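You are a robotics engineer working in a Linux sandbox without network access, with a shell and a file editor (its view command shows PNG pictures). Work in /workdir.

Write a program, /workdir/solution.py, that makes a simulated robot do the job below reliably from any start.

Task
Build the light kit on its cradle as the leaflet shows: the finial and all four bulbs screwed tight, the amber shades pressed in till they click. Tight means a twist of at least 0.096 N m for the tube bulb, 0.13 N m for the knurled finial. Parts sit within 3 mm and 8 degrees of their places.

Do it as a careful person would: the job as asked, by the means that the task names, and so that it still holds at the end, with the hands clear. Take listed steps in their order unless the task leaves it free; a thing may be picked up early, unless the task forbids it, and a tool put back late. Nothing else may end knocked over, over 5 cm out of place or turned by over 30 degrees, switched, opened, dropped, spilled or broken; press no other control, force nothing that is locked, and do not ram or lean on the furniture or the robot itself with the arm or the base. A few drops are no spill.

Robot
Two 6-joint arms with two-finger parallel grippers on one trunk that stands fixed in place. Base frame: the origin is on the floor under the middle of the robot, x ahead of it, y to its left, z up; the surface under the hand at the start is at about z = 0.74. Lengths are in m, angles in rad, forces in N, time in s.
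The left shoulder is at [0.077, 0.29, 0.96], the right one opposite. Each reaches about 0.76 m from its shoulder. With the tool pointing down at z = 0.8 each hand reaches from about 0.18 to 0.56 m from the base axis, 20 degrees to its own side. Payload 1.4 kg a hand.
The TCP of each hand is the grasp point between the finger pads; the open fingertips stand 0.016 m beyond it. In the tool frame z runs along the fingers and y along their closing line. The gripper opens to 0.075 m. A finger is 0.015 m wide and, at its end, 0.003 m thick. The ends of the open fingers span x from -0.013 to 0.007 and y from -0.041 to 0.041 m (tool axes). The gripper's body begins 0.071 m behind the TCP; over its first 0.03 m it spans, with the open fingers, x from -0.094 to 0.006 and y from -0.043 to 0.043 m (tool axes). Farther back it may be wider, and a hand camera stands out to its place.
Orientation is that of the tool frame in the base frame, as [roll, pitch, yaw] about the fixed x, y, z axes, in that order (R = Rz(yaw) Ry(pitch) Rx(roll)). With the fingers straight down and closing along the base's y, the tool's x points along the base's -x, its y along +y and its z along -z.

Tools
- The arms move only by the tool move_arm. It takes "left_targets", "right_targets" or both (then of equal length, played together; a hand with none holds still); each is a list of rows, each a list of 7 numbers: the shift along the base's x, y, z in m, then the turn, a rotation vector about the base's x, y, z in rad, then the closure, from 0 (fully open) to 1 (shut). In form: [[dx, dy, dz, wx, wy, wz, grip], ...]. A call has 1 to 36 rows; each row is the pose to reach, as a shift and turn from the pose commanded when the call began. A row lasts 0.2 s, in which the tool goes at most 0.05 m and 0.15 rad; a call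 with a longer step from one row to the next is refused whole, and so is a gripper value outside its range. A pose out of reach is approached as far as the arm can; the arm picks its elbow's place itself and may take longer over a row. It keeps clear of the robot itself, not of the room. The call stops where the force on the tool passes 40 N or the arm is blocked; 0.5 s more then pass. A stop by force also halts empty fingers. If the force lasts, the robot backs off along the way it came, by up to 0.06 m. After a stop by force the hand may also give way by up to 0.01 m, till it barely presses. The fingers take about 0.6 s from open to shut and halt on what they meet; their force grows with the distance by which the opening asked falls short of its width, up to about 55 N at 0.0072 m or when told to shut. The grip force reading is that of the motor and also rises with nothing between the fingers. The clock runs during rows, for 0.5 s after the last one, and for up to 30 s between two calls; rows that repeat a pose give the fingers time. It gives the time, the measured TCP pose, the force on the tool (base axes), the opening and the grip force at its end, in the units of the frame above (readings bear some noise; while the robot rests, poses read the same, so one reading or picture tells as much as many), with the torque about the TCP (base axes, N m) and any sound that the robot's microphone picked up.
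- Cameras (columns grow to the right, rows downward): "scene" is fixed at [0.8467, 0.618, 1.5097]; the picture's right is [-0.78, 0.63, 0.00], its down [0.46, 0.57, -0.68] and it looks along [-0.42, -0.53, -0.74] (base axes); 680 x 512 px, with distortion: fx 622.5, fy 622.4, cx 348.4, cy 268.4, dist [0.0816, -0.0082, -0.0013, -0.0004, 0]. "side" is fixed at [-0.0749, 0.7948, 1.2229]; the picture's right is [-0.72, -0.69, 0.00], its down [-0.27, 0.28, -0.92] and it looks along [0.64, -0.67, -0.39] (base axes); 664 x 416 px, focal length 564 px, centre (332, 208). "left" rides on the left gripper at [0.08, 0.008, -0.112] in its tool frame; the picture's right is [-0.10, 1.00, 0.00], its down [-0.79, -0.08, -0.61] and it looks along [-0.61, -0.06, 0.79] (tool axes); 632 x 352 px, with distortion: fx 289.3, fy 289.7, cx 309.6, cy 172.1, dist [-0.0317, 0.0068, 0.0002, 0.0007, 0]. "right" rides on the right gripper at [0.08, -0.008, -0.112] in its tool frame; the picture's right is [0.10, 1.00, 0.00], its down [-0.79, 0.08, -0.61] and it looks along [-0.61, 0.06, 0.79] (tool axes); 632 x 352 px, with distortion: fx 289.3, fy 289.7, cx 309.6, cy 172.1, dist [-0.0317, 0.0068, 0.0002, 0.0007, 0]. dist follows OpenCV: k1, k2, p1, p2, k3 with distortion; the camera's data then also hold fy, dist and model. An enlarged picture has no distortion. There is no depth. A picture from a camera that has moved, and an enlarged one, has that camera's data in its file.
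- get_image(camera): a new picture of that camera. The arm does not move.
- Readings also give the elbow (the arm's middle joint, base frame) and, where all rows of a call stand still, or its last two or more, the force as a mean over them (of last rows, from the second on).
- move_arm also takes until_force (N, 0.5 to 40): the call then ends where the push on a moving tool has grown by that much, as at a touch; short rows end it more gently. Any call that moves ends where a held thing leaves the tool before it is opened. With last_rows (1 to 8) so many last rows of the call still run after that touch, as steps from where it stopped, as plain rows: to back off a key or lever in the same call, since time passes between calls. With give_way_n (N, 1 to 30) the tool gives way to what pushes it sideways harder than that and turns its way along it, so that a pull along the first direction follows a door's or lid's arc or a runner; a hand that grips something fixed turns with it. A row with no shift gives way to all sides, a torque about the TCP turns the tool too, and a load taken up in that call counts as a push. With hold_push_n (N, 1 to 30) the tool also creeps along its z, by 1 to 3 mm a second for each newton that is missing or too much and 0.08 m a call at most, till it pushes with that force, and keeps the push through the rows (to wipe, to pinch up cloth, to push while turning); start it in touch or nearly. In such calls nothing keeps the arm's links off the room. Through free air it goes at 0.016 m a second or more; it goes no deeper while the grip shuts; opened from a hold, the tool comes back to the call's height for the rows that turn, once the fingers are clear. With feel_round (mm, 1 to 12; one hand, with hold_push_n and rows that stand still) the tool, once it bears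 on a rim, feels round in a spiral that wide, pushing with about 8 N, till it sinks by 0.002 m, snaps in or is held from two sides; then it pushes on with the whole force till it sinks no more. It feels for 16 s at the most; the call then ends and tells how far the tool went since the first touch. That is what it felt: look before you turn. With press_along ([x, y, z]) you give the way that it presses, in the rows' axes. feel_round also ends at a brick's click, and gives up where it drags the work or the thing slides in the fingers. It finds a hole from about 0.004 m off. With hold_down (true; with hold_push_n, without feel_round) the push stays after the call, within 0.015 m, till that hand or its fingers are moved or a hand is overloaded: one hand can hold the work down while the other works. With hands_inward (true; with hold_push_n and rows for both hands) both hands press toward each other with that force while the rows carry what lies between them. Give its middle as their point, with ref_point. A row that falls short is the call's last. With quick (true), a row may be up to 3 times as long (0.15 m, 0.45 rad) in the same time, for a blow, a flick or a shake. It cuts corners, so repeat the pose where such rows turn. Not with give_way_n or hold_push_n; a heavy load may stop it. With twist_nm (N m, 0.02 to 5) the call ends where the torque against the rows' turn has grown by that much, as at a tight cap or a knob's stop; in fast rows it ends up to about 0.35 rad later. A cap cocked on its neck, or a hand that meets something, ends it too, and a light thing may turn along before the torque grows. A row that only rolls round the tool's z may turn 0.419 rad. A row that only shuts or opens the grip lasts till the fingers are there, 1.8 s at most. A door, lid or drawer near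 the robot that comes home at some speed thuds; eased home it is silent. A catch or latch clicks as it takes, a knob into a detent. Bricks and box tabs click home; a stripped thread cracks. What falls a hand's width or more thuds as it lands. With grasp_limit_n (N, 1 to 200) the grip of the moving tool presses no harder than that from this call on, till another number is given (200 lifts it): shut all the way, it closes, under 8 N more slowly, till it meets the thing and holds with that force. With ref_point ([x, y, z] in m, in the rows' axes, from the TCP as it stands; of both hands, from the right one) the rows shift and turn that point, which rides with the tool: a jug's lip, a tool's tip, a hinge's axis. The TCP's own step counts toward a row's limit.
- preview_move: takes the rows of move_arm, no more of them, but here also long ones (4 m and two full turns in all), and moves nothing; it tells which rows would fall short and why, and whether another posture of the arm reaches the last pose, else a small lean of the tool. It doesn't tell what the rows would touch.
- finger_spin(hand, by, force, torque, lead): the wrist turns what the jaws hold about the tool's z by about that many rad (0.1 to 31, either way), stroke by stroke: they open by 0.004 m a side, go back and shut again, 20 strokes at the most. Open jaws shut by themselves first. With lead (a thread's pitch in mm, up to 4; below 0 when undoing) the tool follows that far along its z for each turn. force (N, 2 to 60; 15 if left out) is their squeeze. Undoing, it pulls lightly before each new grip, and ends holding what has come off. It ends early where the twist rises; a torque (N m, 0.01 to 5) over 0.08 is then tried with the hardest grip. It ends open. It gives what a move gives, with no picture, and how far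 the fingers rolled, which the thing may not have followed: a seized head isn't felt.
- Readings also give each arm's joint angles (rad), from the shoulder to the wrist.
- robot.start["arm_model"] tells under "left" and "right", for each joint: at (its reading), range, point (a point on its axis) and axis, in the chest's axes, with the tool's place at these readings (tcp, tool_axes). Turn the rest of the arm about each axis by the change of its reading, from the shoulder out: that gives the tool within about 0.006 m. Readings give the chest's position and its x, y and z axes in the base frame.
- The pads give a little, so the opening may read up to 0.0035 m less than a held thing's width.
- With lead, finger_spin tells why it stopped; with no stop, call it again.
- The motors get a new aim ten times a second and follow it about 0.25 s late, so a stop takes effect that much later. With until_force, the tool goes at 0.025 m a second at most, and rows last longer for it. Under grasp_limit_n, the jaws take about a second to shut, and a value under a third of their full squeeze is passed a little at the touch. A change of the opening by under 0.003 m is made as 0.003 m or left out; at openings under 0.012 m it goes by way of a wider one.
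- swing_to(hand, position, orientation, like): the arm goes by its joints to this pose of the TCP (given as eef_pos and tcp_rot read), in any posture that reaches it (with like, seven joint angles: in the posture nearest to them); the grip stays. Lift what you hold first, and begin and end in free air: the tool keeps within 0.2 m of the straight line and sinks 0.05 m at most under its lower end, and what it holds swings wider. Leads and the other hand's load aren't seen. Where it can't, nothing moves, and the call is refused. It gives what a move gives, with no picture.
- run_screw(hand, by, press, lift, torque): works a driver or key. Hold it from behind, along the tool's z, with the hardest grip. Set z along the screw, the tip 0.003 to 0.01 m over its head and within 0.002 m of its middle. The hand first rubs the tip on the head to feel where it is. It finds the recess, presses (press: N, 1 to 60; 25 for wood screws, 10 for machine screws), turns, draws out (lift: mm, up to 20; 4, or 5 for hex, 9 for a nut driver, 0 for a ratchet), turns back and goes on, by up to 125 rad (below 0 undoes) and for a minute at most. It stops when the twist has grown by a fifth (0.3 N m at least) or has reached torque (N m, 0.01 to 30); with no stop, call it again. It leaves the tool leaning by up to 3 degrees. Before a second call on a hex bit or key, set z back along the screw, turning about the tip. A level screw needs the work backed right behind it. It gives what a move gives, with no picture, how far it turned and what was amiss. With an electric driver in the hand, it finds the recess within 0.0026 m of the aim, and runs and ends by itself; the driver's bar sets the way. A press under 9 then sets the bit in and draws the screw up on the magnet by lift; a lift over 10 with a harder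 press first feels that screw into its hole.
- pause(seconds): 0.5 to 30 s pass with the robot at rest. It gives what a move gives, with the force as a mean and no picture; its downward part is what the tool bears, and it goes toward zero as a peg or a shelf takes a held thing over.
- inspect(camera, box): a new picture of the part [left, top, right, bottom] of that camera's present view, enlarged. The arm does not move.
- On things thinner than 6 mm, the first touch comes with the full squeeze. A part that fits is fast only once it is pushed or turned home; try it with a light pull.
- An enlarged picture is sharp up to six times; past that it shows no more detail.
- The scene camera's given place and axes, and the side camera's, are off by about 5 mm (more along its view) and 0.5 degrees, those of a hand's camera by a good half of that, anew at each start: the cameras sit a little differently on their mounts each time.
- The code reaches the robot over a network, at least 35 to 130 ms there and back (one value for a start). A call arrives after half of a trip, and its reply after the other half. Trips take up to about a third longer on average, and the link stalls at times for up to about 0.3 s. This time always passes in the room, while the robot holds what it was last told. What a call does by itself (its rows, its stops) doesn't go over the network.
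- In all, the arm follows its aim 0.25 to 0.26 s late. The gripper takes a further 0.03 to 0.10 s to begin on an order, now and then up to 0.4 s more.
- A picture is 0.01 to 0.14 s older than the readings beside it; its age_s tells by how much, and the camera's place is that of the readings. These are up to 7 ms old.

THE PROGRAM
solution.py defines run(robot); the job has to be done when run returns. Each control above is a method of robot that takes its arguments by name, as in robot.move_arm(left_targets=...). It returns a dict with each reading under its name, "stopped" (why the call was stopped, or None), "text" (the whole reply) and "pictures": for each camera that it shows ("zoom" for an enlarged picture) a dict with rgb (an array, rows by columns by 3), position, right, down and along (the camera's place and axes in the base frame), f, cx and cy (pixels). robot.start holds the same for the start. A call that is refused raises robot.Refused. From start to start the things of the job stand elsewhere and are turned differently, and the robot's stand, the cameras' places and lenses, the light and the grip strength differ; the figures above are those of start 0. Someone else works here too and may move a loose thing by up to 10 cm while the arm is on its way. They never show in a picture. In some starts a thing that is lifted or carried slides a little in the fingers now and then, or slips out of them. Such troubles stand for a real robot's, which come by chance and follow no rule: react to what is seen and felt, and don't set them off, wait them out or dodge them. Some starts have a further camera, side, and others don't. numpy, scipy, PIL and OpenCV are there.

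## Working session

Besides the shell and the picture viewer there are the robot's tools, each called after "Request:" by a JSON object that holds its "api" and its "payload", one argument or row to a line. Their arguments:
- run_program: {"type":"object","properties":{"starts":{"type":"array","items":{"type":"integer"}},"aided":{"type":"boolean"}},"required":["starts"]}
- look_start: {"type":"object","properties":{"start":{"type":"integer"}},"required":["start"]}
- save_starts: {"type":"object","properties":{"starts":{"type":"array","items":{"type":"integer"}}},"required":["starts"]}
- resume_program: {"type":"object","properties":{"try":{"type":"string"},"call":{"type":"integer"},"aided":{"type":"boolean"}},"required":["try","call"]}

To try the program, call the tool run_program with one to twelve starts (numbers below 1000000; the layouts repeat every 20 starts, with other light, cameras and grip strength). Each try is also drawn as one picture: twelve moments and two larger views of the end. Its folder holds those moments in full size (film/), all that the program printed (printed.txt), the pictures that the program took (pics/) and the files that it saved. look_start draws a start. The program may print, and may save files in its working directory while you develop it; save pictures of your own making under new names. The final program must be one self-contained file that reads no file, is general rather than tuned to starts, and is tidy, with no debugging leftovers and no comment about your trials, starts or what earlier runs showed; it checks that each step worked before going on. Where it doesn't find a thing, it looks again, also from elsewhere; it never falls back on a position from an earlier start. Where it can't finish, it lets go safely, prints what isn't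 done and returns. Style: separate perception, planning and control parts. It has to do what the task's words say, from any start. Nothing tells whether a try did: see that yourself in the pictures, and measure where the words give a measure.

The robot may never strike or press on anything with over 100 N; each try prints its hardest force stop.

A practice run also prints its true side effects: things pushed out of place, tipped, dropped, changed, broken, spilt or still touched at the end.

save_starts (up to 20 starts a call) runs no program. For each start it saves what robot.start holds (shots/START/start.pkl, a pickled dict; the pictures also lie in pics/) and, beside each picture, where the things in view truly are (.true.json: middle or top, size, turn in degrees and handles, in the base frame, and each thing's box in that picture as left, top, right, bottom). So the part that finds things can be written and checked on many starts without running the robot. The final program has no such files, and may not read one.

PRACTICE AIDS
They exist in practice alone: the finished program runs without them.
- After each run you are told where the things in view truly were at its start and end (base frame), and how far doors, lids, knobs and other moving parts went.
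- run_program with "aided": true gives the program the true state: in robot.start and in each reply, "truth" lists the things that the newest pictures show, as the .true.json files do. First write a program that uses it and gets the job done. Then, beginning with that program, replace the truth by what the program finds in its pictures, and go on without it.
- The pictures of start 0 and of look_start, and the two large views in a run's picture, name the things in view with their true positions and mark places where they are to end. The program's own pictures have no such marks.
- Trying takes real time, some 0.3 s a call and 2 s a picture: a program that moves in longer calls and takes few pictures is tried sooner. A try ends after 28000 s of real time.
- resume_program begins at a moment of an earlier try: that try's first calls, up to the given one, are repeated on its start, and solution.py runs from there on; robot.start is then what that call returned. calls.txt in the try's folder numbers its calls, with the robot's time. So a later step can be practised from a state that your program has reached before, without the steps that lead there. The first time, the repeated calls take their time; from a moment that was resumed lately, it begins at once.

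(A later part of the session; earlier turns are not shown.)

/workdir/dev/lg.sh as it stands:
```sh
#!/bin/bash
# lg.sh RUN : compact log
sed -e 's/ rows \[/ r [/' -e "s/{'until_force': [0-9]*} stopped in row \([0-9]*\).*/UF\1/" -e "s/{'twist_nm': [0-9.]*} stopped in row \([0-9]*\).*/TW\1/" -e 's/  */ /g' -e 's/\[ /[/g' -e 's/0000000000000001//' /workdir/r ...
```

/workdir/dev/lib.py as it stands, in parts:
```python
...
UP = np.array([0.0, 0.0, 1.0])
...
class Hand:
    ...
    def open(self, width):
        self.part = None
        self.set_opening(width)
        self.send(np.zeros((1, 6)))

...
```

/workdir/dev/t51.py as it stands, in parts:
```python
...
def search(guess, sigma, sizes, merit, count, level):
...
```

Request:
{"api": "run_program", "payload": {
  "starts": [60,61,62,63,64,65,66,67]
}}

```text
start 60: the program ran to its end; ended at 953 s after 798 calls; force stops 0; side effects: none; picture: runs/028_start60/film.png
truly, at the start (base frame, m): shade cup middle [0.593, -0.02, 0.755], turned -90.0 degrees; socket sleeve middle [0.413, 0.47, 0.766], turned -90.0 degrees; shade cup middle [0.593, -0.11, 0.755], turned -90.0 degrees; socket sleeve middle [0.413, 0.412, 0.766], turned -90.0 degrees; shade cup middle [0.503, -0.02, 0.755], turned -90.0 degrees; socket sleeve middle [0.413, 0.354, 0.766], turned -90.0 degrees; shade cup middle [0.503, -0.11, 0.755], turned -90.0 degrees; socket sleeve middle [0.413, 0.296, 0.766], turned -90.0 degrees; center cap middle [0.383, 0.16, 0.756], turned -90.0 degrees; finial neck middle [0.383, 0.228, 0.76], turned -90.0 degrees; tube bulb middle [0.413, 0.035, 0.79], turned 90.0 degrees; amber shade middle [0.593, 0.43, 0.799], turned 90.0 degrees; tube bulb middle [0.413, -0.028, 0.79],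 turned 90.0 degrees; amber shade middle [0.593, 0.335, 0.799], turned 90.0 degrees; tube bulb middle [0.413, -0.091, 0.79], turned 90.0 degrees; amber shade middle [0.498, 0.43, 0.799], turned 90.0 degrees
truly, at the end (base frame, m): shade cup middle [0.447, 0.234, 0.801], turned -13.0 degrees; socket sleeve middle [0.598, 0.086, 0.815], turned -131.0 degrees; shade cup middle [0.449, 0.085, 0.801], turned -65.0 degrees; socket sleeve middle [0.597, 0.234, 0.815], turned -115.0 degrees; shade cup middle [0.598, 0.085, 0.801], turned -99.0 degrees; socket sleeve middle [0.448, 0.234, 0.815], turned -95.0 degrees; shade cup middle [0.598, 0.234, 0.801], turned 16.0 degrees; socket sleeve middle [0.449, 0.085, 0.815], turned -140.0 degrees; center cap middle [0.523, 0.16, 0.808], turned -80.0 degrees; finial neck middle [0.523, 0.16, 0.826], turned -83.0 degrees; tube bulb middle [0.448, 0.234, 0.862], turned 57.0 degrees; amber shade middle [0.598, 0.234, 0.849], turned 56.0 degrees; tube bulb middle [0.449, 0.086, 0.862], turned -10.0 degrees; amber shade middle [0.449, 0.085, 0.849], turned 55.0 degrees; tube bulb middle [0.597, 0.234, 0.863], turned 95.0 degrees; amber shade middle [0.598, 0.085, 0.849], turned 60.0 degrees
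798 calls 953 s; 19 done; failed []

start 61: the program ran to its end; ended at 958 s after 822 calls; force stops 0; side effects: none; picture: runs/028_start61/film.png
truly, at the start (base frame, m): shade cup middle [0.593, -0.02, 0.755], turned -90.0 degrees; socket sleeve middle [0.413, 0.47, 0.766], turned -90.0 degrees; shade cup middle [0.593, -0.11, 0.755], turned -90.0 degrees; socket sleeve middle [0.413, 0.412, 0.766], turned -90.0 degrees; shade cup middle [0.503, -0.02, 0.755], turned -90.0 degrees; socket sleeve middle [0.413, 0.354, 0.766], turned -90.0 degrees; shade cup middle [0.503, -0.11, 0.755], turned -90.0 degrees; socket sleeve middle [0.413, 0.296, 0.766], turned -90.0 degrees; center cap middle [0.383, 0.16, 0.756], turned -90.0 degrees; finial neck middle [0.383, 0.228, 0.76], turned -90.0 degrees; tube bulb middle [0.413, 0.035, 0.79], turned 90.0 degrees; amber shade middle [0.593, 0.43, 0.799], turned 90.0 degrees; tube bulb middle [0.413, -0.028, 0.79], turned 90.0 degrees; amber shade middle [0.593, 0.335, 0.799], turned 90.0 degrees; tube bulb middle [0.413, -0.091, 0.79], turned 90.0 degrees; amber shade middle [0.498, 0.43, 0.799], turned 90.0 degrees
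truly, at the end (base frame, m): shade cup middle [0.449, 0.234, 0.801], turned -85.0 degrees; socket sleeve middle [0.596, 0.085, 0.815], turned -132.0 degrees; shade cup middle [0.448, 0.086, 0.801], turned -64.0 degrees; socket sleeve middle [0.597, 0.234, 0.815], turned -115.0 degrees; shade cup middle [0.597, 0.085, 0.801], turned -105.0 degrees; socket sleeve middle [0.449, 0.234, 0.815], turned -89.0 degrees; shade cup middle [0.598, 0.235, 0.801], turned 15.0 degrees; socket sleeve middle [0.448, 0.086, 0.815], turned -140.0 degrees; center cap middle [0.523, 0.16, 0.808], turned -69.0 degrees; finial neck middle [0.522, 0.16, 0.826], turned -95.0 degrees; tube bulb middle [0.448, 0.086, 0.862], turned 95.0 degrees; amber shade middle [0.597, 0.235, 0.849], turned 50.0 degrees; tube bulb middle [0.597, 0.234, 0.863], turned 85.0 degrees; amber shade middle [0.449, 0.234, 0.849], turned 104.0 degrees; tube bulb middle [0.448, 0.234, 0.864], turned -176.0 degrees; amber shade middle [0.598, 0.085, 0.849], turned 60.0 degrees
822 calls 958 s; 19 done;  the cup left the fingers;  the left hand doesn't get to its place; failed []

start 62: the program ran to its end; ended at 987 s after 865 calls; force stops 0; side effects: none; picture: runs/028_start62/film.png
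truly, at the start (base frame, m): shade cup middle [0.593, -0.02, 0.755], turned -90.0 degrees; socket sleeve middle [0.413, 0.47, 0.766], turned -90.0 degrees; shade cup middle [0.593, -0.11, 0.755], turned -90.0 degrees; socket sleeve middle [0.413, 0.412, 0.766], turned -90.0 degrees; shade cup middle [0.503, -0.02, 0.755], turned -90.0 degrees; socket sleeve middle [0.413, 0.354, 0.766], turned -90.0 degrees; shade cup middle [0.503, -0.11, 0.755], turned -90.0 degrees; socket sleeve middle [0.413, 0.296, 0.766], turned -90.0 degrees; center cap middle [0.383, 0.16, 0.756], turned -90.0 degrees; finial neck middle [0.383, 0.228, 0.76], turned -90.0 degrees; tube bulb middle [0.413, 0.035, 0.79], turned 90.0 degrees; amber shade middle [0.593, 0.43, 0.799], turned 90.0 degrees; tube bulb middle [0.413, -0.028, 0.79], turned 90.0 degrees; amber shade middle [0.593, 0.335, 0.799], turned 90.0 degrees; tube bulb middle [0.413, -0.091, 0.79], turned 90.0 degrees; amber shade middle [0.498, 0.43, 0.799], turned 90.0 degrees
truly, at the end (base frame, m): shade cup middle [0.45, 0.234, 0.801], turned -87.0 degrees; socket sleeve middle [0.466, 0.391, 0.762], turned -140.0 degrees; shade cup middle [0.448, 0.085, 0.801], turned -80.0 degrees; shade cup middle [0.598, 0.233, 0.801], turned -62.0 degrees; shade cup middle [0.597, 0.085, 0.801], turned -31.0 degrees; center cap middle [0.523, 0.16, 0.808], turned -115.0 degrees; finial neck middle [0.522, 0.16, 0.826], turned -100.0 degrees; tube bulb middle [0.449, 0.234, 0.862], turned 37.0 degrees; amber shade middle [0.598, 0.085, 0.849], turned 95.0 degrees; tube bulb middle [0.448, 0.086, 0.862], turned -6.0 degrees; amber shade middle [0.45, 0.234, 0.849], turned 75.0 degrees; tube bulb middle [0.598, 0.233, 0.863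], turned 81.0 degrees; amber shade middle [0.598, 0.233, 0.849], turned 50.0 degrees; tube bulb middle [0.597, 0.085, 0.863], turned 103.0 degrees; amber shade middle [0.448, 0.085, 0.849], turned 54.0 degrees; knurled finial middle [0.523, 0.16, 0.859], turned -7.0 degrees
865 calls 987 s; 18 done;  the cup left the fingers;  the right hand doesn't get to its place;  no sleeve is within reach;  no sleeve is within reach;  no sleeve is within reach;  no sleeve is within reach;  no sleeve is within reach;  the bulb slid in the fingers; failed ['near left sleeve']

start 63: the program ran to its end; ended at 1194 s after 1025 calls; force stops 0; side effects: none; picture: runs/028_start63/film.png
truly, at the start (base frame, m): shade cup middle [0.593, -0.02, 0.755], turned -90.0 degrees; socket sleeve middle [0.413, 0.47, 0.766], turned -90.0 degrees; shade cup middle [0.593, -0.11, 0.755], turned -90.0 degrees; socket sleeve middle [0.413, 0.412, 0.766], turned -90.0 degrees; shade cup middle [0.503, -0.02, 0.755], turned -90.0 degrees; socket sleeve middle [0.413, 0.354, 0.766], turned -90.0 degrees; shade cup middle [0.503, -0.11, 0.755], turned -90.0 degrees; socket sleeve middle [0.413, 0.296, 0.766], turned -90.0 degrees; center cap middle [0.383, 0.16, 0.756], turned -90.0 degrees; finial neck middle [0.383, 0.228, 0.76], turned -90.0 degrees; tube bulb middle [0.413, 0.035, 0.79], turned 90.0 degrees; amber shade middle [0.593, 0.43, 0.799], turned 90.0 degrees; tube bulb middle [0.413, -0.028, 0.79], turned 90.0 degrees; amber shade middle [0.593, 0.335, 0.799], turned 90.0 degrees; tube bulb middle [0.413, -0.091, 0.79], turned 90.0 degrees; amber shade middle [0.498, 0.43, 0.799], turned 90.0 degrees
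truly, at the end (base frame, m): shade cup middle [0.45, 0.235, 0.801], turned -15.0 degrees; socket sleeve middle [0.598, 0.086, 0.815], turned -135.0 degrees; shade cup middle [0.448, 0.086, 0.801], turned -75.0 degrees; socket sleeve middle [0.599, 0.235, 0.815], turned -114.0 degrees; shade cup middle [0.598, 0.085, 0.801], turned -104.0 degrees; socket sleeve middle [0.45, 0.235, 0.815], turned -90.0 degrees; shade cup middle [0.599, 0.235, 0.801], turned 6.0 degrees; socket sleeve middle [0.448, 0.086, 0.815], turned -140.0 degrees; center cap middle [0.523, 0.161, 0.808], turned 20.0 degrees; finial neck middle [0.523, 0.161, 0.826], turned -93.0 degrees; tube bulb middle [0.449, 0.086, 0.862], turned -6.0 degrees; amber shade middle [0.599, 0.235, 0.849], turned 56.0 degrees; tube bulb middle [0.598, 0.234, 0.863], turned 49.0 degrees; amber shade middle [0.45, 0.235, 0.849], turned 105.0 degrees; tube bulb middle [0.449, 0.234, 0.864], turned 37.0 degrees; amber shade middle [0.599, 0.085, 0.849], turned 60.0 degrees
1025 calls 1194 s; 19 done;  no cap is within reach;  the cap isn't where it should be;  the neck left the fingers;  the bulb slid in the fingers; failed []

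start 64: the program ran to its end; ended at 990 s after 809 calls; force stops 0; side effects: none; picture: runs/028_start64/film.png
truly, at the start (base frame, m): shade cup middle [0.593, -0.02, 0.755], turned -90.0 degrees; socket sleeve middle [0.413, 0.47, 0.766], turned -90.0 degrees; shade cup middle [0.593, -0.11, 0.755], turned -90.0 degrees; socket sleeve middle [0.413, 0.412, 0.766], turned -90.0 degrees; shade cup middle [0.503, -0.02, 0.755], turned -90.0 degrees; socket sleeve middle [0.413, 0.354, 0.766], turned -90.0 degrees; shade cup middle [0.503, -0.11, 0.755], turned -90.0 degrees; socket sleeve middle [0.413, 0.296, 0.766], turned -90.0 degrees; center cap middle [0.383, 0.16, 0.756], turned -90.0 degrees; finial neck middle [0.383, 0.228, 0.76], turned -90.0 degrees; tube bulb middle [0.413, 0.035, 0.79], turned 90.0 degrees; amber shade middle [0.593, 0.43, 0.799], turned 90.0 degrees; tube bulb middle [0.413, -0.028, 0.79], turned 90.0 degrees; amber shade middle [0.593, 0.335, 0.799], turned 90.0 degrees; tube bulb middle [0.413, -0.091, 0.79], turned 90.0 degrees; amber shade middle [0.498, 0.43, 0.799], turned 90.0 degrees
truly, at the end (base frame, m): shade cup middle [0.45, 0.234, 0.801], turned -20.0 degrees; socket sleeve middle [0.597, 0.085, 0.815], turned -136.0 degrees; shade cup middle [0.449, 0.086, 0.801], turned -65.0 degrees; socket sleeve middle [0.598, 0.233, 0.815], turned -115.0 degrees; shade cup middle [0.598, 0.085, 0.801], turned -101.0 degrees; socket sleeve middle [0.456, 0.352, 0.762], turned -30.0 degrees; shade cup middle [0.599, 0.233, 0.801], turned 32.0 degrees; socket sleeve middle [0.449, 0.086, 0.815], turned -140.0 degrees; center cap middle [0.523, 0.16, 0.808], turned -80.0 degrees; finial neck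 middle [0.523, 0.16, 0.826], turned -95.0 degrees; tube bulb middle [0.449, 0.234, 0.862], turned 44.0 degrees; amber shade middle [0.598, 0.234, 0.849], turned 56.0 degrees; tube bulb middle [0.449, 0.086, 0.862], turned -5.0 degrees; amber shade middle [0.451, 0.234, 0.849], turned 75.0 degrees; tube bulb middle [0.598, 0.233, 0.863], turned 85.0 degrees; amber shade middle [0.598, 0.085, 0.849], turned 60.0 degrees
809 calls 990 s; 18 done;  no sleeve is within reach;  no sleeve is within reach;  no sleeve is within reach;  no sleeve is within reach; failed ['near left sleeve']

start 65: the program ran to its end; ended at 1182 s after 992 calls; force stops 0; side effects: none; picture: runs/028_start65/film.png
truly, at the start (base frame, m): shade cup middle [0.593, -0.02, 0.755], turned -90.0 degrees; socket sleeve middle [0.413, 0.47, 0.766], turned -90.0 degrees; shade cup middle [0.593, -0.11, 0.755], turned -90.0 degrees; socket sleeve middle [0.413, 0.412, 0.766], turned -90.0 degrees; shade cup middle [0.503, -0.02, 0.755], turned -90.0 degrees; socket sleeve middle [0.413, 0.354, 0.766], turned -90.0 degrees; shade cup middle [0.503, -0.11, 0.755], turned -90.0 degrees; socket sleeve middle [0.413, 0.296, 0.766], turned -90.0 degrees; center cap middle [0.383, 0.16, 0.756], turned -90.0 degrees; finial neck middle [0.383, 0.228, 0.76], turned -90.0 degrees; tube bulb middle [0.413, 0.035, 0.79], turned 90.0 degrees; amber shade middle [0.593, 0.43, 0.799], turned 90.0 degrees; tube bulb middle [0.413, -0.028, 0.79], turned 90.0 degrees; amber shade middle [0.593, 0.335, 0.799], turned 90.0 degrees; tube bulb middle [0.413, -0.091, 0.79], turned 90.0 degrees; amber shade middle [0.498, 0.43, 0.799], turned 90.0 degrees
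truly, at the end (base frame, m): shade cup middle [0.45, 0.235, 0.801], turned -21.0 degrees; socket sleeve middle [0.597, 0.085, 0.815], turned -137.0 degrees; shade cup middle [0.449, 0.086, 0.801], turned -61.0 degrees; socket sleeve middle [0.598, 0.234, 0.815], turned -118.0 degrees; shade cup middle [0.598, 0.085, 0.801], turned -103.0 degrees; socket sleeve middle [0.45, 0.235, 0.815], turned -90.0 degrees; shade cup middle [0.599, 0.234, 0.801], turned 15.0 degrees; socket sleeve middle [0.449, 0.086, 0.815], turned -142.0 degrees; center cap middle [0.523, 0.16, 0.808], turned -86.0 degrees; finial neck middle [0.523, 0.16, 0.826], turned -112.0 degrees; tube bulb middle [0.45, 0.235, 0.862], turned 44.0 degrees; amber shade middle [0.599, 0.234, 0.849], turned 60.0 degrees; tube bulb middle [0.448, 0.087, 0.862], turned -5.0 degrees; amber shade middle [0.449, 0.086, 0.849], turned 95.0 degrees; tube bulb middle [0.598, 0.234, 0.863], turned 89.0 degrees; amber shade middle [0.598, 0.085, 0.849], turned 60.0 degrees
992 calls 1182 s; 19 done;  the neck doesn't go down onto the neck;  no neck is within reach;  the shade isn't where it should be; failed []

start 66: the program ran to its end; ended at 1341 s after 1235 calls; force stops 0; side effects: none; picture: runs/028_start66/film.png
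truly, at the start (base frame, m): shade cup middle [0.593, -0.02, 0.755], turned -90.0 degrees; socket sleeve middle [0.413, 0.47, 0.766], turned -90.0 degrees; shade cup middle [0.593, -0.11, 0.755], turned -90.0 degrees; socket sleeve middle [0.413, 0.412, 0.766], turned -90.0 degrees; shade cup middle [0.503, -0.02, 0.755], turned -90.0 degrees; socket sleeve middle [0.413, 0.354, 0.766], turned -90.0 degrees; shade cup middle [0.503, -0.11, 0.755], turned -90.0 degrees; socket sleeve middle [0.413, 0.296, 0.766], turned -90.0 degrees; center cap middle [0.383, 0.16, 0.756], turned -90.0 degrees; finial neck middle [0.383, 0.228, 0.76], turned -90.0 degrees; tube bulb middle [0.413, 0.035, 0.79], turned 90.0 degrees; amber shade middle [0.593, 0.43, 0.799], turned 90.0 degrees; tube bulb middle [0.413, -0.028, 0.79], turned 90.0 degrees; amber shade middle [0.593, 0.335, 0.799], turned 90.0 degrees; tube bulb middle [0.413, -0.091, 0.79], turned 90.0 degrees; amber shade middle [0.498, 0.43, 0.799], turned 90.0 degrees
truly, at the end (base frame, m): shade cup middle [0.447, 0.234, 0.801], turned -15.0 degrees; socket sleeve middle [0.596, 0.085, 0.815], turned -135.0 degrees; shade cup middle [0.449, 0.084, 0.801], turned -75.0 degrees; socket sleeve middle [0.596, 0.234, 0.815], turned -116.0 degrees; shade cup middle [0.596, 0.086, 0.801], turned -100.0 degrees; socket sleeve middle [0.448, 0.233, 0.815], turned -106.0 degrees; shade cup middle [0.598, 0.234, 0.801], turned 19.0 degrees; socket sleeve middle [0.449, 0.085, 0.815], turned -141.0 degrees; center cap middle [0.522, 0.159, 0.808], turned -80.0 degrees; finial neck middle [0.522, 0.159, 0.826], turned -93.0 degrees; tube bulb middle [0.448, 0.085, 0.862], turned -12.0 degrees; amber shade middle [0.449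, 0.084, 0.849], turned 45.0 degrees; tube bulb middle [0.597, 0.234, 0.863], turned 97.0 degrees; amber shade middle [0.678, 0.35, 0.775], turned 93.0 degrees; tube bulb middle [0.597, 0.086, 0.863], turned 51.0 degrees; amber shade middle [0.598, 0.234, 0.849], turned 49.0 degrees
1235 calls 1341 s; 18 done;  the left hand doesn't get to its place;  the shade doesn't go down onto the far right shade;  the left hand doesn't get to its place;  the shade doesn't go down onto the far right shade;  the shade doesn't go down onto the far right shade; failed ['far right shade']

start 67: the program ran to its end; ended at 1055 s after 940 calls; force stops 0; side effects: none; picture: runs/028_start67/film.png
truly, at the start (base frame, m): shade cup middle [0.593, -0.02, 0.755], turned -90.0 degrees; socket sleeve middle [0.413, 0.47, 0.766], turned -90.0 degrees; shade cup middle [0.593, -0.11, 0.755], turned -90.0 degrees; socket sleeve middle [0.413, 0.412, 0.766], turned -90.0 degrees; shade cup middle [0.503, -0.02, 0.755], turned -90.0 degrees; socket sleeve middle [0.413, 0.354, 0.766], turned -90.0 degrees; shade cup middle [0.503, -0.11, 0.755], turned -90.0 degrees; socket sleeve middle [0.413, 0.296, 0.766], turned -90.0 degrees; center cap middle [0.383, 0.16, 0.756], turned -90.0 degrees; finial neck middle [0.383, 0.228, 0.76], turned -90.0 degrees; tube bulb middle [0.413, 0.035, 0.79], turned 90.0 degrees; amber shade middle [0.593, 0.43, 0.799], turned 90.0 degrees; tube bulb middle [0.413, -0.028, 0.79], turned 90.0 degrees; amber shade middle [0.593, 0.335, 0.799], turned 90.0 degrees; tube bulb middle [0.413, -0.091, 0.79], turned 90.0 degrees; amber shade middle [0.498, 0.43, 0.799], turned 90.0 degrees
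truly, at the end (base frame, m): shade cup middle [0.45, 0.235, 0.801], turned -17.0 degrees; socket sleeve middle [0.597, 0.086, 0.815], turned -138.0 degrees; shade cup middle [0.449, 0.086, 0.801], turned -97.0 degrees; socket sleeve middle [0.597, 0.235, 0.815], turned -116.0 degrees; shade cup middle [0.598, 0.086, 0.801], turned -104.0 degrees; socket sleeve middle [0.449, 0.235, 0.815], turned -91.0 degrees; shade cup middle [0.597, 0.235, 0.801], turned 24.0 degrees; socket sleeve middle [0.448, 0.087, 0.815], turned -141.0 degrees; center cap middle [0.523, 0.161, 0.808], turned -86.0 degrees; finial neck middle [0.523, 0.161, 0.826], turned -96.0 degrees; tube bulb middle [0.448, 0.086, 0.862], turned -21.0 degrees; amber shade middle [0.598, 0.086, 0.849], turned 100.0 degrees; tube bulb middle [0.449, 0.235, 0.863], turned 152.0 degrees; amber shade middle [0.45, 0.235, 0.849], turned 75.0 degrees; tube bulb middle [0.597, 0.234, 0.863], turned 87.0 degrees; amber shade middle [0.449, 0.086, 0.849], turned 45.0 degrees
940 calls 1055 s; 18 done;  no finial is within reach;  the finial isn't where it should be;  no finial is within reach;  no finial is within reach; failed ['finial']
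```

```bash
cd /workdir/dev; cat > drops.py <<'E'
import re,sys,glob
tot={}
for d in sorted(glob.glob(f'/workdir/runs/{sys.argv[1]}_*')):
    cur=None
    for l in open(d+'/log.txt'):
        l=re.sub(r' +',' ',l.strip()).replace('[ ','[').replace('. ',' ').replace('.]',']')
        m=re.match(r'\[(\d+) \d+s\] DROP (.*?) (\[.*\])',l)
        if m or (cur is None and l.startswith('Setback')): cur=[d[-2:],m[1] if m else '', (m[2].split()[-1]+m[3]) if m else 'NAT']
        if cur is None: continue
        if 'fitted' in l:
            m=re.search(r'#(\d+) \w+ \[(\S+) (\S+) (\S+?) ?\] tilt \[(.*?)\] sup (\S+)',l); t=m[5].split()
            cur.append('F#%s(%.0f,%.0f,%.0f|%s|%s)'%(m[1],float(m[2]),float(m[3]),float(m[4]),'up' if len(t)==2 else t[2],m[6][1:]))
        if 'PLAN board' in l: cur.append('hop')
        if l.startswith('Setback') and 'injected' not in l: cur.append('!'+' '.join(l.split()[-3:]))
        if l.startswith('Done') or 'GIVE UP' in l:
            ok=l.startswith('Done'); k=l.split()[-1]; tot.setdefault(k,[0,0]); tot[k][0]+=ok; tot[k][1]+=1
            if len(sys.argv)>2 or not ok or len(cur)>4 or '|up|' not in cur[-1]: print('ok  ' if ok else 'FAIL',*cur[:14])
            cur=None
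print(tot)
E
python3 drops.py 028
```

```text
ok   60 294 cup[46 -170 47] F#87(57,-176,-0|up|.79) hop
ok   61  NAT !left the fingers F#55(-26,-168,0|up|.80)
ok   61  NAT !to its place
ok   61 517 bulb[-33 -218 45] F#130(-57,-243,16|-0|.64)
ok   61 612 bulb[-57 -244 40] F#152(-61,-242,18|-0.03|.59) hop
ok   62  NAT !left the fingers F#71(-24,-177,-0|up|.78)
ok   62  NAT !to its place
ok   62 399 sleeve[-89 266 142] F#104(-46,219,13|0|.96)
FAIL 62  NAT !is within reach F#129(-46,218,13|-0|.91) !is within reach F#131(-46,219,14|-0|.95) !is within reach F#133(-46,218,14|-0|.92) !is within reach F#135(-46,218,14|-0|.93) !is within reach
ok   62  NAT !in the fingers
ok   63 68 cap[-37 -0 128] F#34(-148,-18,35|-0.87|.63) !is within reach F#36(-141,-26,14|-1|.77) hop F#45(-148,4,0|up|.85) !it should be F#49(-95,22,0|up|.85)
ok   63 179 neck[-124 12 57] F#60(-122,22,-0|up|.81) !left the fingers F#66(-121,22,-0|up|.93)
ok   63 641 bulb[-6 -190 67] F#162(74,-166,5|0.52|.49)
ok   63  NAT !in the fingers hop hop
ok   64 127 finial[-124 -7 37] F#50(-120,-3,17|-0.38|.91) hop
ok   64 328 cup[71 -180 26] F#94(66,-177,-0|up|.79) hop
FAIL 64 498 sleeve[-78 84 114] F#131(-55,204,13|-0|.95) !is within reach F#133(-55,205,14|-0.01|.99) !is within reach F#135(-55,205,14|-0.01|.98) !is within reach F#137(-55,205,14|-0.01|.98) !is within reach
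ok   65 122 neck[-133 34 42] F#49(-126,49,8|-0|.90) hop !onto the neck !is within reach F#81(-145,-174,8|-0.01|.73)
ok   65 511 cup[70 -180 26] F#126(68,-182,-0|up|.79) hop
ok   65 904 shade[-107 213 51] F#207(-70,198,107|-1|.62)
ok   65  NAT !it should be F#218(-83,197,3|0.99|.99)
ok   66 466 sleeve[-93 134 114] F#120(-64,205,13|-0|.95)
ok   66 514 bulb[-65 -309 34] F#131(-85,-314,17|-0.03|.59)
ok   66 649 bulb[-83 -289 48] F#159(-75,-274,17|-0.03|.70) hop
FAIL 66  NAT !to its place !far right shade !to its place !far right shade !far right shade
ok   66 1153 shade[61 175 151] F#247(135,195,2|0.98|.51)
FAIL 67 131 finial[-125 -8 93] F#51(-140,13,14|-0.28|.95) hop !is within reach F#59(-143,-73,8|0.17|.62) !it should be F#75(-22,-142,11|0.03|.83) !is within reach F#77(-22,-142,10|0.07|.85) !is within reach
ok   67 416 cup[71 -180 26] F#112(71,-180,-0|up|.78) hop
ok   67 670 bulb[-111 -188 104] F#167(-108,-189,18|-0.06|.61)
{'cap': [6, 6], 'neck': [3, 3], 'cup': [14, 14], 'sleeve': [6, 8], 'bulb': [14, 14], 'shade': [8, 9], 'finial': [4, 5]}
```

```bash
cd /workdir; dev/lg.sh 028_start66 200 | awk '/Done: near left bulb/{f=1} f{print} /GIVE UP/{if(f)exit}' | head -90 | cut -c1-175
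```

```text
Done: near left bulb
[723 829s] PLAN far right shade left [-25. 270.] c1.26 h78 l50 b0 10/50 -20/50 [-55. -20.]
[724 831s] r 24 r [-77.92 71.14 137.08] F [-0.6 -1.2 1.2] T [0. 0.04 -0.01] w 45.8 g 0 right hand out of reach, approached as far as the arm can: row 1 (row 1: the arm is stre
[728 835s] seen #172 shade [-25.4 269.9 -0.1] tilt [-0.1 -0.1] sup 0.76
[731 838s] seen #173 shade [-25.3 269.8 -0. ] tilt [-0.2 -0.1] sup 0.89
[731 838s] line [-0.82 -1.91 -0.73 -1.96 0.58 -2.92]
[736 843s] look 174 left 841 pts 0.72 shade0.06
[736 843s] held #174 shade [-36.7 265.9 26.5] tilt [2.2 0.5] sup 0.73
[746 854s] l 1 r [75.06 -75.04 236.22] F [0.6 0.3 1.6] T [0.16 0.38 -0.01] w 57.1 g 41 left hand out of reach, approached as far as the arm can: row 1 (row 1: the arm would me
[747 855s] l 1 r [75.06 -75.04 236.12] F [-0.2 0.1 1.9] T [0.17 0.39 -0.01] w 57.1 g 41 left hand out of reach, approached as far as the arm can: row 1 (row 1: the arm would m
[748 856s] l 1 r [75.06 -74.84 236.01] F [0.3 -0.5 0.9] T [0.18 0.37 0. ] w 57.1 g 40 left hand out of reach, approached as far as the arm can: row 1 (row 1: the arm would mee
[749 857s] l 1 r [75.06 -74.84 236.01] F [0.3 0. 2.4] T [0.18 0.39 0.03] w 57.1 g 41 left hand out of reach, approached as far as the arm can: row 1 (row 1: the arm would meet
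[750 858s] l 1 r [74.95 -74.84 235.9 ] F [-0.1 0. 2.4] T [0.17 0.43 0.01] w 57.1 g 41 left hand out of reach, approached as far as the arm can: row 1 (row 1: the arm would mee
[750 858s] unsettled [-0.82 0.64 -6.26 2.36 3.28 1.39] [-4.51 3.45 -32.03 14.45 22.36 6.73]
Setback: the left hand doesn't get to its place
[755 863s] look 177 left 828 pts 0.68 shade0.00
[761 868s] over #178 shade [-25.8 270.4 3.5] tilt [-0. -0.1] sup 0.72
[763 870s] down #178 shade [-21.9 270.5 -1.4] tilt [-0.6 -0.3] sup 0.72
[766 872s] JUMP shade 0.29>0.22 [3. 1. 0. 0. 0. 0.]
[767 872s] seen #179 shade [-23.3 271.1 0.4] tilt [1.7 0.2] sup 0.83
[767 872s] PLAN far right shade left [-23. 271.] c1.21 h78 l50 b0 10/48 -20/50 [-55. -20.]
[770 875s] seen #180 shade [-23.6 270.9 0.5] tilt [1.7 0.2] sup 0.54
[774 878s] seen #181 shade [-22.8 271.3 0.2] tilt [1. 0.1] sup 0.82
[774 878s] line [-0.79 1.08 -0.34 0.24 -14.39 4.53]
[779 883s] held #182 shade [-32. 269.1 27.5] tilt [1.5 0.6] sup 0.76
[791 896s] over #184 shade [73.6 -73.7 152.9] tilt [0.2 0. ] sup 0.70
[792 897s] l 8 r [72.34 -73.49 230.96] F [-0.1 -0.8 -0.4] T [0.01 0.01 -0.03] w 57.4 g 41 {'until_force': 4} left hand out of reach, approached as far as the arm can: row 2 (r
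[792 897s] down #184 shade [72.8 -73.9 152.2] tilt [0.3 0. ] sup 0.70
[797 898s] over #186 shade [71.6 -74.3 152.8] tilt [0.9 -0.2] sup 0.73
[798 900s] l 8 r [71.12 -73.06 227. ] F [0.9 -0.1 -0.6] T [0.05 0.09 0.02] w 57.4 g 41 UF2
[799 902s] l 7 r [69.45 -72.59 222.04] F [-1.4 0.7 -2.1] T [0.01 -0.09 -0.02] w 57.4 g 41 UF2
[800 903s] l 7 r [68.63 -73.56 220.84] F [0.5 -0.4 0.3] T [0.01 -0.02 0.01] w 57.4 g 41 UF2
[801 904s] l 7 r [69.02 -73.15 219.84] F [0.6 -1.4 0.8] T [0.07 0.12 0.08] w 57.4 g 41 UF2
[801 904s] down #186 shade [68.3 -73.4 141. ] tilt [1.3 -0.1] sup 0.73
[811 910s] over #188 shade [73.5 -73.7 150.5] tilt [0.2 -0. ] sup 0.67
[812 912s] l 7 r [70.02 -73.09 218.45] F [-0.8 0.2 -1.4] T [-0.01 0.01 0.02] w 57.4 g 40 UF3
[813 913s] l 7 r [69.46 -72.45 216.4 ] F [0.4 0. -1.2] T [-0.03 -0.06 -0.04] w 57.4 g 41 UF2
[814 914s] l 7 r [69.22 -73.6 212.75] F [-1.1 0.1 -1.8] T [-0.02 -0.08 -0.04] w 57.4 g 40 UF2
[815 915s] l 6 r [69.3 -73.08 211.2 ] F [-0.1 -0.3 -0.7] T [0.01 0.05 0.06] w 57.4 g 41 UF2
[815 915s] down #188 shade [68.7 -73.4 132.5] tilt [1.1 -0. ] sup 0.67
[824 921s] over #190 shade [71.5 -73.1 152.2] tilt [-0.1 0.1] sup 0.63
[825 923s] l 8 r [68.18 -72.41 212.01] F [-1.1 0. -1.4] T [-0.01 -0.01 0.01] w 57.4 g 41 UF4
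[826 924s] l 6 r [67.84 -73.01 209.81] F [1. -0.1 -0.3] T [0.02 -0.02 0.02] w 57.4 g 40 UF2
[827 926s] l 6 r [67.69 -73.06 208.61] F [0.9 0. -1. ] T [0.01 0.03 0.04] w 57.4 g 40 UF2
[828 927s] l 6 r [67.67 -73.49 206.32] F [-0.3 -0.3 -1.5] T [0.01 -0.01 -0.02] w 57.4 g 40 UF2
[828 927s] down #190 shade [68.3 -74.4 127.6] tilt [0.2 0.5] sup 0.63
[837 933s] over #192 shade [74.4 -74.1 148.4] tilt [0.4 -0.1] sup 0.68
[838 935s] l 7 r [69.67 -72.2 199.72] F [1. 0.6 -0.8] T [0.02 -0.04 0.02] w 57.4 g 40 UF3
[839 936s] l 6 r [69.57 -72.74 197.05] F [0.1 0. -1.1] T [0. -0.08 -0.01] w 57.1 g 40 {'until_force': 4} left hand out of reach, approached as far as the arm can: row 3 (row 3
[840 937s] l 5 r [69.54 -72.99 195.75] F [0. -0.6 -1.6] T [-0.01 0. 0.01] w 57.1 g 40 UF2
[841 938s] l 5 r [69.16 -73.02 194.54] F [0.9 -0.5 -1.3] T [0.01 -0.03 0.03] w 57.1 g 41 UF2
[841 938s] down #192 shade [68.3 -73.5 115.8] tilt [1.3 0.2] sup 0.68
Setback: the shade doesn't go down onto the far right shade
[846 944s] look 193 left 851 pts 0.73 shade0.01
[854 951s] over #194 shade [-23.5 271.3 4.9] tilt [1.2 0.1] sup 0.77
[856 953s] down #194 shade [-19.9 272.5 -0.2] tilt [0.4 -0. ] sup 0.77
[860 955s] seen #195 shade [-21.1 272. 0.1] tilt [0.7 0.1] sup 0.73
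[860 955s] PLAN far right shade left [-21. 272.] c1.22 h78 l50 b0 10/49 -20/50 [-55. -20.]
[863 958s] seen #196 shade [-21. 271.8 -0. ] tilt [0.5 0.1] sup 0.59
[867 961s] seen #197 shade [-20.5 272. -0.1] tilt [0.2 -0. ] sup 0.83
[867 961s] line [-0.31 -0.56 0.72 1.74 -1.66 -1.84]
[872 966s] held #198 shade [-29.8 269.1 27.2] tilt [1.8 0.6] sup 0.76
[873 972s] l 23 r [37.81 -4.38 263.02] F [0.6 -0.3 -0.2] T [-0.02 -0.03 -0.01] w 57.1 g 41 left hand out of reach, approached as far as the arm can: row 20 (row 20: the arm wo
[876 973s] l 7 r [36.82 -6.08 262.17] F [-0.5 -0.1 -1.2] T [0.03 -0.03 0.01] w 57.1 g 41 left hand out of reach, approached as far as the arm can: row 1 (row 1: the arm would 
[876 973s] unsettled [37.22 -68.02 -28.32 -2.23 -4.53 -104.41] [37.16 -68.22 -27.66 -3.89 -5.48 -104.38]
Setback: the left hand doesn't get to its place
[887 982s] over #201 shade [-21.2 272.1 3.5] tilt [0.6 0. ] sup 0.76
[889 984s] down #201 shade [-17.8 272.2 -0.7] tilt [-0.2 -0.1] sup 0.76
[893 986s] seen #202 shade [-18.3 272. -0.2] tilt [-0.3 0.1] sup 0.83
[893 986s] PLAN far right shade left [-18. 272.] c1.24 h78 l50 b0 10/50 -20/50 [-55. -20.]
[896 989s] seen #203 shade [-18.1 271.7 -0.3] tilt [-0.2 -0. ] sup 0.67
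[900 993s] seen #204 shade [-18.1 272.2 -0.2] tilt [-0.2 -0.1] sup 0.85
[900 993s] line [2.05 1.49 0.35 1.89 0.05 0.96]
[908 999s] held #205 shade [-25.5 269.9 32.4] tilt [1.3 0.3] sup 0.76
[918 1011s] over #207 shade [74.6 -74.8 150.8] tilt [-0.3 -0. ] sup 0.67
[919 1014s] l 8 r [77.34 -75.17 194.22] F [0.6 -0.3 -0.7] T [0.01 0.03 0. ] w 57.1 g 40 {'until_force': 4} left hand out of reach, approached as far as the arm can: row 6 (row
[921 1017s] l 6 r [78.17 -75.05 190.09] F [0.6 0.9 -1.1] T [0.03 0.06 0.02] w 57.1 g 41 {'until_force': 4} left hand out of reach, approached as far as the arm can: row 4 (row
[923 1020s] l 6 r [77.35 -74.12 188.04] F [1.1 -0.1 -1.2] T [0.05 0.01 -0.03] w 57.1 g 41 {'until_force': 4} left hand out of reach, approached as far as the arm can: row 4 (r
[925 1022s] l 5 r [76.64 -73.91 189.16] F [1.1 -1. 0.3] T [0.03 0.13 -0.05] w 57.1 g 41 {'until_force': 4} left hand out of reach, approached as far as the arm can: row 3 (row
[926 1023s] down #207 shade [72.1 -71.7 121.9] tilt [0.3 -0.2] sup 0.67
[933 1027s] over #209 shade [72.8 -74.4 153.1] tilt [-0.3 0.4] sup 0.65
[934 1030s] l 8 r [75.62 -74.98 194.75] F [0.6 0. -0.5] T [-0.01 0.07 -0.04] w 57.1 g 40 {'until_force': 4} left hand out of reach, approached as far as the arm can: row 5 (ro
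[936 1033s] l 6 r [75.27 -74.6 193.25] F [-0.2 0. -0.3] T [0.02 0.03 -0.05] w 57.1 g 41 {'until_force': 4} left hand out of reach, approached as far as the arm can: row 4 (row
[938 1036s] l 6 r [75.75 -75.17 194.55] F [-0.8 -0.9 -0.9] T [0.01 0. -0.04] w 57.1 g 40 {'until_force': 4} left hand out of reach, approached as far as the arm can: row 4 (ro
[939 1037s] down #209 shade [72. -72.8 127.9] tilt [0.3 -0.3] sup 0.65
[948 1043s] over #211 shade [74.2 -74. 153.2] tilt [-0.2 0.2] sup 0.67
[949 1045s] l 8 r [77.97 -75.45 189. ] F [-0.2 0.6 -1.1] T [-0.01 0.02 -0.01] w 57.1 g 40 {'until_force': 4} left hand out of reach, approached as far as the arm can: row 5 (r
[951 1048s] l 6 r [77.08 -74.69 190.67] F [1.7 -0.4 -1.2] T [-0.02 0.03 -0.03] w 57.1 g 40 {'until_force': 4} left hand out of reach, approached as far as the arm can: row 4 (
[952 1049s] down #211 shade [77.1 -75.4 128.3] tilt [-0.2 -0.3] sup 0.67
[960 1054s] over #213 shade [71.2 -73.7 153. ] tilt [-0.2 0.2] sup 0.66
```

```bash
cd /workdir; grep -n -B12 -A2 '^\[724 ' runs/028_start66/log.txt | sed -e 's/  */ /g' | cut -c1-330; grep -E '^(72[2-7]) ' runs/028_start66/calls.txt | cut -c1-260; grep -h 'out of reach' runs/028_*/log.txt runs/027_*/log.txt | sed -e 's/.*hand out of reach, approached as far as the arm can: row [0-9]* (row [0-9]*: //' | cut -c1-60 | sort | uniq -c; grep -c 'out of reach' runs/028_*/log.txt runs/027_*/log.txt | tr '\n' ' '
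```

```text
393-[700 803s] JUMP bulb 0.21>0.17 [ -0.05 -0.81 -5.39 -104.71 -0.6 1.3 ]
394-[701 803s] held #168 bulb [ -24. -188.5 42.5] tilt [-0. -0.99 0.1 ] sup 0.48
395-[702 808s] r 24 rows [ -12.76 -134.11 229.27] F [ 0.9 -0.2 -0.7] T [0.04 0.04 0.01] w 31.0 g 17 right hand out of reach, approached as far as the arm can: row 16 (row 16: the arm can't take that pose from this posture; short by 0.009 m and 0.122 
396-[703 808s] r 15 rows [ -13.6 -134.41 222.94] F [0.6 0.7 0.3] T [0.02 0.01 0.01] w 31.0 g 17 right hand out of reach, approached as far as the arm can: row 1 (row 1: the arm can't take that pose from this posture; short by 0.009 m and 0.105 ra
397-[710 816s] over #170 bulb [-73.6 74.2 90.4] tilt [-0.1 -0.4] sup 0.62
398-[715 823s] r 1 rows [-73.48 72.28 119.38] F [ 0.7 1.4 -0.5] T [ 0.01 -0.01 -0.02] w 31.0 g 17 {'until_force': 4} stopped in row 1 (right hand): the force on the tool changed by as much as was asked; the commanded pose now lies on the row's line, as far along as t
399-[717 824s] down #170 bulb [-70.9 77.4 77.6] tilt [-1. -0.9] sup 0.62
400-[721 829s] r 3 rows [-78.43 69.54 118.36] F [ 0.8 0.9 -0.2] T [0.01 0.02 0.03] w 45.8 g 0 right hand out of reach, approached as far as the arm can: row 2 (row 2: the arm is stretched; short by 0.012 m and 0.0 rad)
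401-[723 829s] seen #171 bulb [-73.9 74.3 76.8] tilt [0.2 0.2] sup 0.85
402-Done: near left bulb
403-[723 829s] checkpoint 
404-[723 829s] PLAN far right shade left [-25. 270.] c1.26 h78 l50 b0 10/50 -20/50 [-55. -20.]
405:[724 831s] r 24 rows [-77.92 71.14 137.08] F [-0.6 -1.2 1.2] T [ 0. 0.04 -0.01] w 45.8 g 0 right hand out of reach, approached as far as the arm can: row 1 (row 1: the arm is stretched; short by 0.007 m and 0.0 rad)
406-[728 835s] seen #172 shade [-25.4 269.9 -0.1] tilt [-0.1 -0.1] sup 0.76
407-[731 838s] seen #173 shade [-25.3 269.8 -0. ] tilt [-0.2 -0.1] sup 0.89
722 829.0 s get_image
723 829.2 s inspect
724 831.0 s move_arm
725 832.2 s move_arm
726 835.2 s move_arm
727 835.3 s get_image
      1 joint 4 at its end (1 is at the shoulder); short by 0.014 m 
     15 the arm can't take that pose from this posture; short by 0.0
      1 the arm is stretched; short by 0.005 m and 0.0 rad)
      2 the arm is stretched; short by 0.007 m and 0.0 rad)
      1 the arm is stretched; short by 0.008 m and 0.0 rad)
      1 the arm is stretched; short by 0.01 m and 0.0 rad)
      1 the arm is stretched; short by 0.012 m and 0.0 rad)
      1 the arm is stretched; short by 0.022 m and 0.0 rad)
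      1 the arm is stretched; short by 0.028 m and 0.0 rad)
      1 the arm would meet the other arm; short by 0.003 m and 0.0 r
      3 the arm would meet the other arm; short by 0.004 m and 0.0 r
      6 the arm would meet the other arm; short by 0.005 m and 0.0 r
      6 the arm would meet the other arm; short by 0.006 m and 0.0 r
      4 the arm would meet the other arm; short by 0.007 m and 0.0 r
      1 the arm would meet the other arm; short by 0.008 m and 0.0 r
      1 the arm would meet the other arm; short by 0.008 m and 0.017
      1 the arm would meet the other arm; short by 0.009 m and 0.0 r
      2 the arm would meet the other arm; short by 0.01 m and 0.0 ra
      1 the arm would meet the other arm; short by 0.011 m and 0.0 r
      1 the arm would meet the other arm; short by 0.011 m and 0.017
      7 the arm would meet the other arm; short by 0.012 m and 0.0 r
      2 the arm would meet the other arm; short by 0.014 m and 0.0 r
runs/028_start60/log.txt:1 runs/028_start61/log.txt:3 runs/028_start62/log.txt:3 runs/028_start63/log.txt:2 runs/028_start64/log.txt:1 runs/028_start65/log.txt:0 runs/028_start66/log.txt:41 runs/028_start67/log.txt:2 runs/027_start40/log.txt:1 runs/027_start41/log.txt:1 runs/027_start42/log.txt:0 runs/027_start43/log.txt:0 runs/027_start44/log.txt:1 runs/027_start45/log.txt:1 runs/027_start46/log.txt:0 runs/027_start47/log.txt:0 runs/027_start48/log.txt:0 runs/027_start49/log.txt:1 runs/027_start50/log.txt:2 runs/027_start51/log.txt:0 
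```

```bash
cd /workdir/runs; for f in 028_*/log.txt 027_*/log.txt; do awk -v f=${f:0:11} '/PLAN/{p=$0} /out of reach/ && !/other arm/{print f, $0; if(p!=q)print "      ", p; q=p}' $f; done | sed -e 's/  */ /g' -e 's/F \[.*approached as far as the arm can: row [0-9]* //' -e 's/the arm can.t take that pose from this posture/POSTURE/' | cut -c1-190; grep -A8 "^\[[0-9]* [0-9]*s\] unsettled" 028_start61/log.txt | grep -B1 "get to its" | cut -c1-200;  grep -B1 "get to its" 028_start62/log.txt | cut -c1-200
```

```text
028_start60 [743 889s] l 17 rows [ 65.54 175.28 258.17] (row 6: POSTURE; short by 0.005 m and 0.0 rad)
 [730 873s] PLAN near right shade left [ 70. 175.] c0.41 h78 l30 b0 5/30 -30/30 [-95. 35.]
028_start61 [289 316s] l 16 rows [ 59.36 -174.96 141.26] (row 5: the arm is stretched; short by 0.028 m and 0.0 rad)
 [275 293s] PLAN near left cup left [ 70. -180.] c2.37 h8 l35 b13 -15/35 -10/35 [-90. 75.]
028_start61 [664 782s] r 24 rows [ -32.01 -133.42 238.71] (row 19: POSTURE; short by 0.006 m and 0.052 
 [647 755s] PLAN near left bulb right [ -12. -190.][-0. -1. 0.03] c6.29 h35 l55 b9 -90/-34 55/55 [35. 70.]
028_start61 [665 783s] r 15 rows [ -35.4 -134.57 218.47] (row 1: POSTURE; short by 0.01 m and 0.087 rad
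028_start62 [219 237s] l 5 rows [ -8.2 -183.72 182.74] (row 4: POSTURE; short by 0.004 m and 0.0 rad)
 [202 217s] PLAN far left cup left [ -20. -180.] c0.67 h8 l25 b12 -85/25 -5/25 [-65. 25.]
028_start62 [296 331s] r 13 rows [ 60.53 -271.54 111.82] (row 3: POSTURE; short by 0.006 m and 0.0 rad)
 [264 297s] PLAN near right cup right [ 70. -270.] c0.34 h8 l25 b12 20/25 45/25 [ 0. 100.]
028_start62 [371 410s] l 16 rows [ 64.09 -177.64 176.43] (row 5: the arm is stretched; short by 0.008 m and 0.0 rad)
 [354 386s] PLAN near left cup left [ 70. -180.] c2.01 h8 l35 b13 -15/35 -10/35 [-90. 75.]
028_start63 [645 717s] l 5 rows [ -4.06 -187.71 222.27] (row 3: POSTURE; short by 0.005 m and 0.0 rad)
 [625 694s] PLAN far left bulb left [-110. -251.] c1.59 h46 l35 b0 -60/35 -5/35 [-50. 35.]
028_start63 [791 928s] l 19 rows [ -22.15 -205.88 88.42] (row 5: POSTURE; short by 0.007 m and 0.105 rad
 [774 902s] PLAN board[-110. -125. 3.][0. 0. 1.] left [ -2. -266.][-0. 1. 0.] c4.41 h35 l-50 b11 -90/40 -135/-50 [-160. -130.]
028_start64 [191 235s] r 23 rows [-102.09 -65.12 155.74] (row 12: POSTURE; short by 0.01 m and 0.105 r
 [158 195s] PLAN finial right [-142. -107.][-0.87 0.5 0.03] c3.20 h9 l55 b13 150/-33 35/55 [10. 75.]
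028_start66 [702 808s] r 24 rows [ -12.76 -134.11 229.27] (row 16: POSTURE; short by 0.009 m and 0.122 
 [689 792s] PLAN near left bulb right [ -22. -188.][ 0.01 -1. -0.01] c6.14 h35 l55 b9 -90/-36 55/55 [35. 70.]
028_start66 [703 808s] r 15 rows [ -13.6 -134.41 222.94] (row 1: POSTURE; short by 0.009 m and 0.105 ra
028_start66 [721 829s] r 3 rows [-78.43 69.54 118.36] (row 2: the arm is stretched; short by 0.012 m and 0.0 rad)
028_start66 [724 831s] r 24 rows [-77.92 71.14 137.08] (row 1: the arm is stretched; short by 0.007 m and 0.0 rad)
 [723 829s] PLAN far right shade left [-25. 270.] c1.26 h78 l50 b0 10/50 -20/50 [-55. -20.]
028_start66 [1157 1253s] l 5 rows [ 67.91 176.06 264.59] (row 1: POSTURE; short by 0.004 m and 0.0 rad)
 [1141 1236s] PLAN near right shade left [ 70. 175.] c0.41 h78 l30 b0 5/30 -30/30 [-90. 35.]
028_start67 [658 730s] l 15 rows [ 76.79 72.75 184.41] (row 2: POSTURE; short by 0.006 m and 0.0 rad)
 [657 727s] PLAN near right bulb left [-110. -188.] c0.49 h46 l15 b0 -45/15 -30/15 [-140. 80.]
028_start67 [725 823s] r 24 rows [ -81.78 -104.91 223.04] (row 16: joint 4 at its end (1 is at the shoulder); short by 0.014 m and 0.087 rad)
 [706 796s] PLAN near left bulb right [-108. -189.][ 0.74 -0.67 -0.06] c6.21 h35 l55 b9 -43/-39 55/55 [30. 70.]
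027_start40 [1057 1461s] l 17 rows [ 65.9 175.54 258.29] (row 6: POSTURE; short by 0.003 m and 0.0 rad)
 [1044 1445s] PLAN near right shade left [ 70. 175.] c0.41 h78 l30 b0 5/30 -30/30 [-95. 35.]
027_start41 [391 478s] l 16 rows [ 58.71 -171.44 147.71] (row 5: the arm is stretched; short by 0.022 m and 0.0 rad)
 [372 452s] PLAN near left cup left [ 71. -180.] c2.37 h8 l35 b13 -15/35 -10/35 [-90. 75.]
027_start44 [356 485s] l 16 rows [ 63.34 -179.08 145.77] (row 4: the arm is stretched; short by 0.005 m and 0.0 rad)
 [343 462s] PLAN near left cup left [ 71. -180.] c2.42 h8 l35 b13 -15/35 -10/35 [-90. 75.]
027_start45 [385 493s] r 24 rows [ 47.14 -274.01 98.45] (row 11: POSTURE; short by 0.003 m and 0.14 r
 [372 462s] PLAN board[ 5. -265. 29.][0. 1. 0.] right [ 71. -270.][ 0. 0. -1.] c3.10 h5 l-135 b13 32/45 -90/-45 [-180. -165.]
027_start49 [364 459s] l 16 rows [ 63.36 -177.44 149.19] (row 4: the arm is stretched; short by 0.007 m and 0.0 rad)
 [349 436s] PLAN near left cup left [ 70. -180.] c2.42 h8 l35 b13 -15/35 -10/35 [-90. 75.]
027_start50 [406 497s] l 16 rows [ 61.78 -177.66 181.54] (row 5: the arm is stretched; short by 0.01 m and 0.0 rad)
 [392 474s] PLAN near left cup left [ 70. -180.] c2.33 h8 l35 b13 -15/35 -10/35 [-90. 75.]
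027_start50 [1130 1457s] l 17 rows [ 73.67 177.53 251.24] (row 6: POSTURE; short by 0.022 m and 0.0 rad)
 [1113 1438s] PLAN near right shade left [ 70. 175.] c0.32 h78 l25 b0 5/25 -30/25 [-100. 40.]
[451 492s] unsettled [-0.78 -0.03 -6.23  4.18  7.09 -1.64] [-1.29 -2.6  -1.76  0.54 -3.02 -6.12]
Setback: the left hand doesn't get to its place
[299 336s] unsettled [-9.12 28.73 10.99 88.13 -1.86 49.74] [-17.83  25.29  -5.01  61.84  29.81  44.02]
Setback: the right hand doesn't get to its place
```

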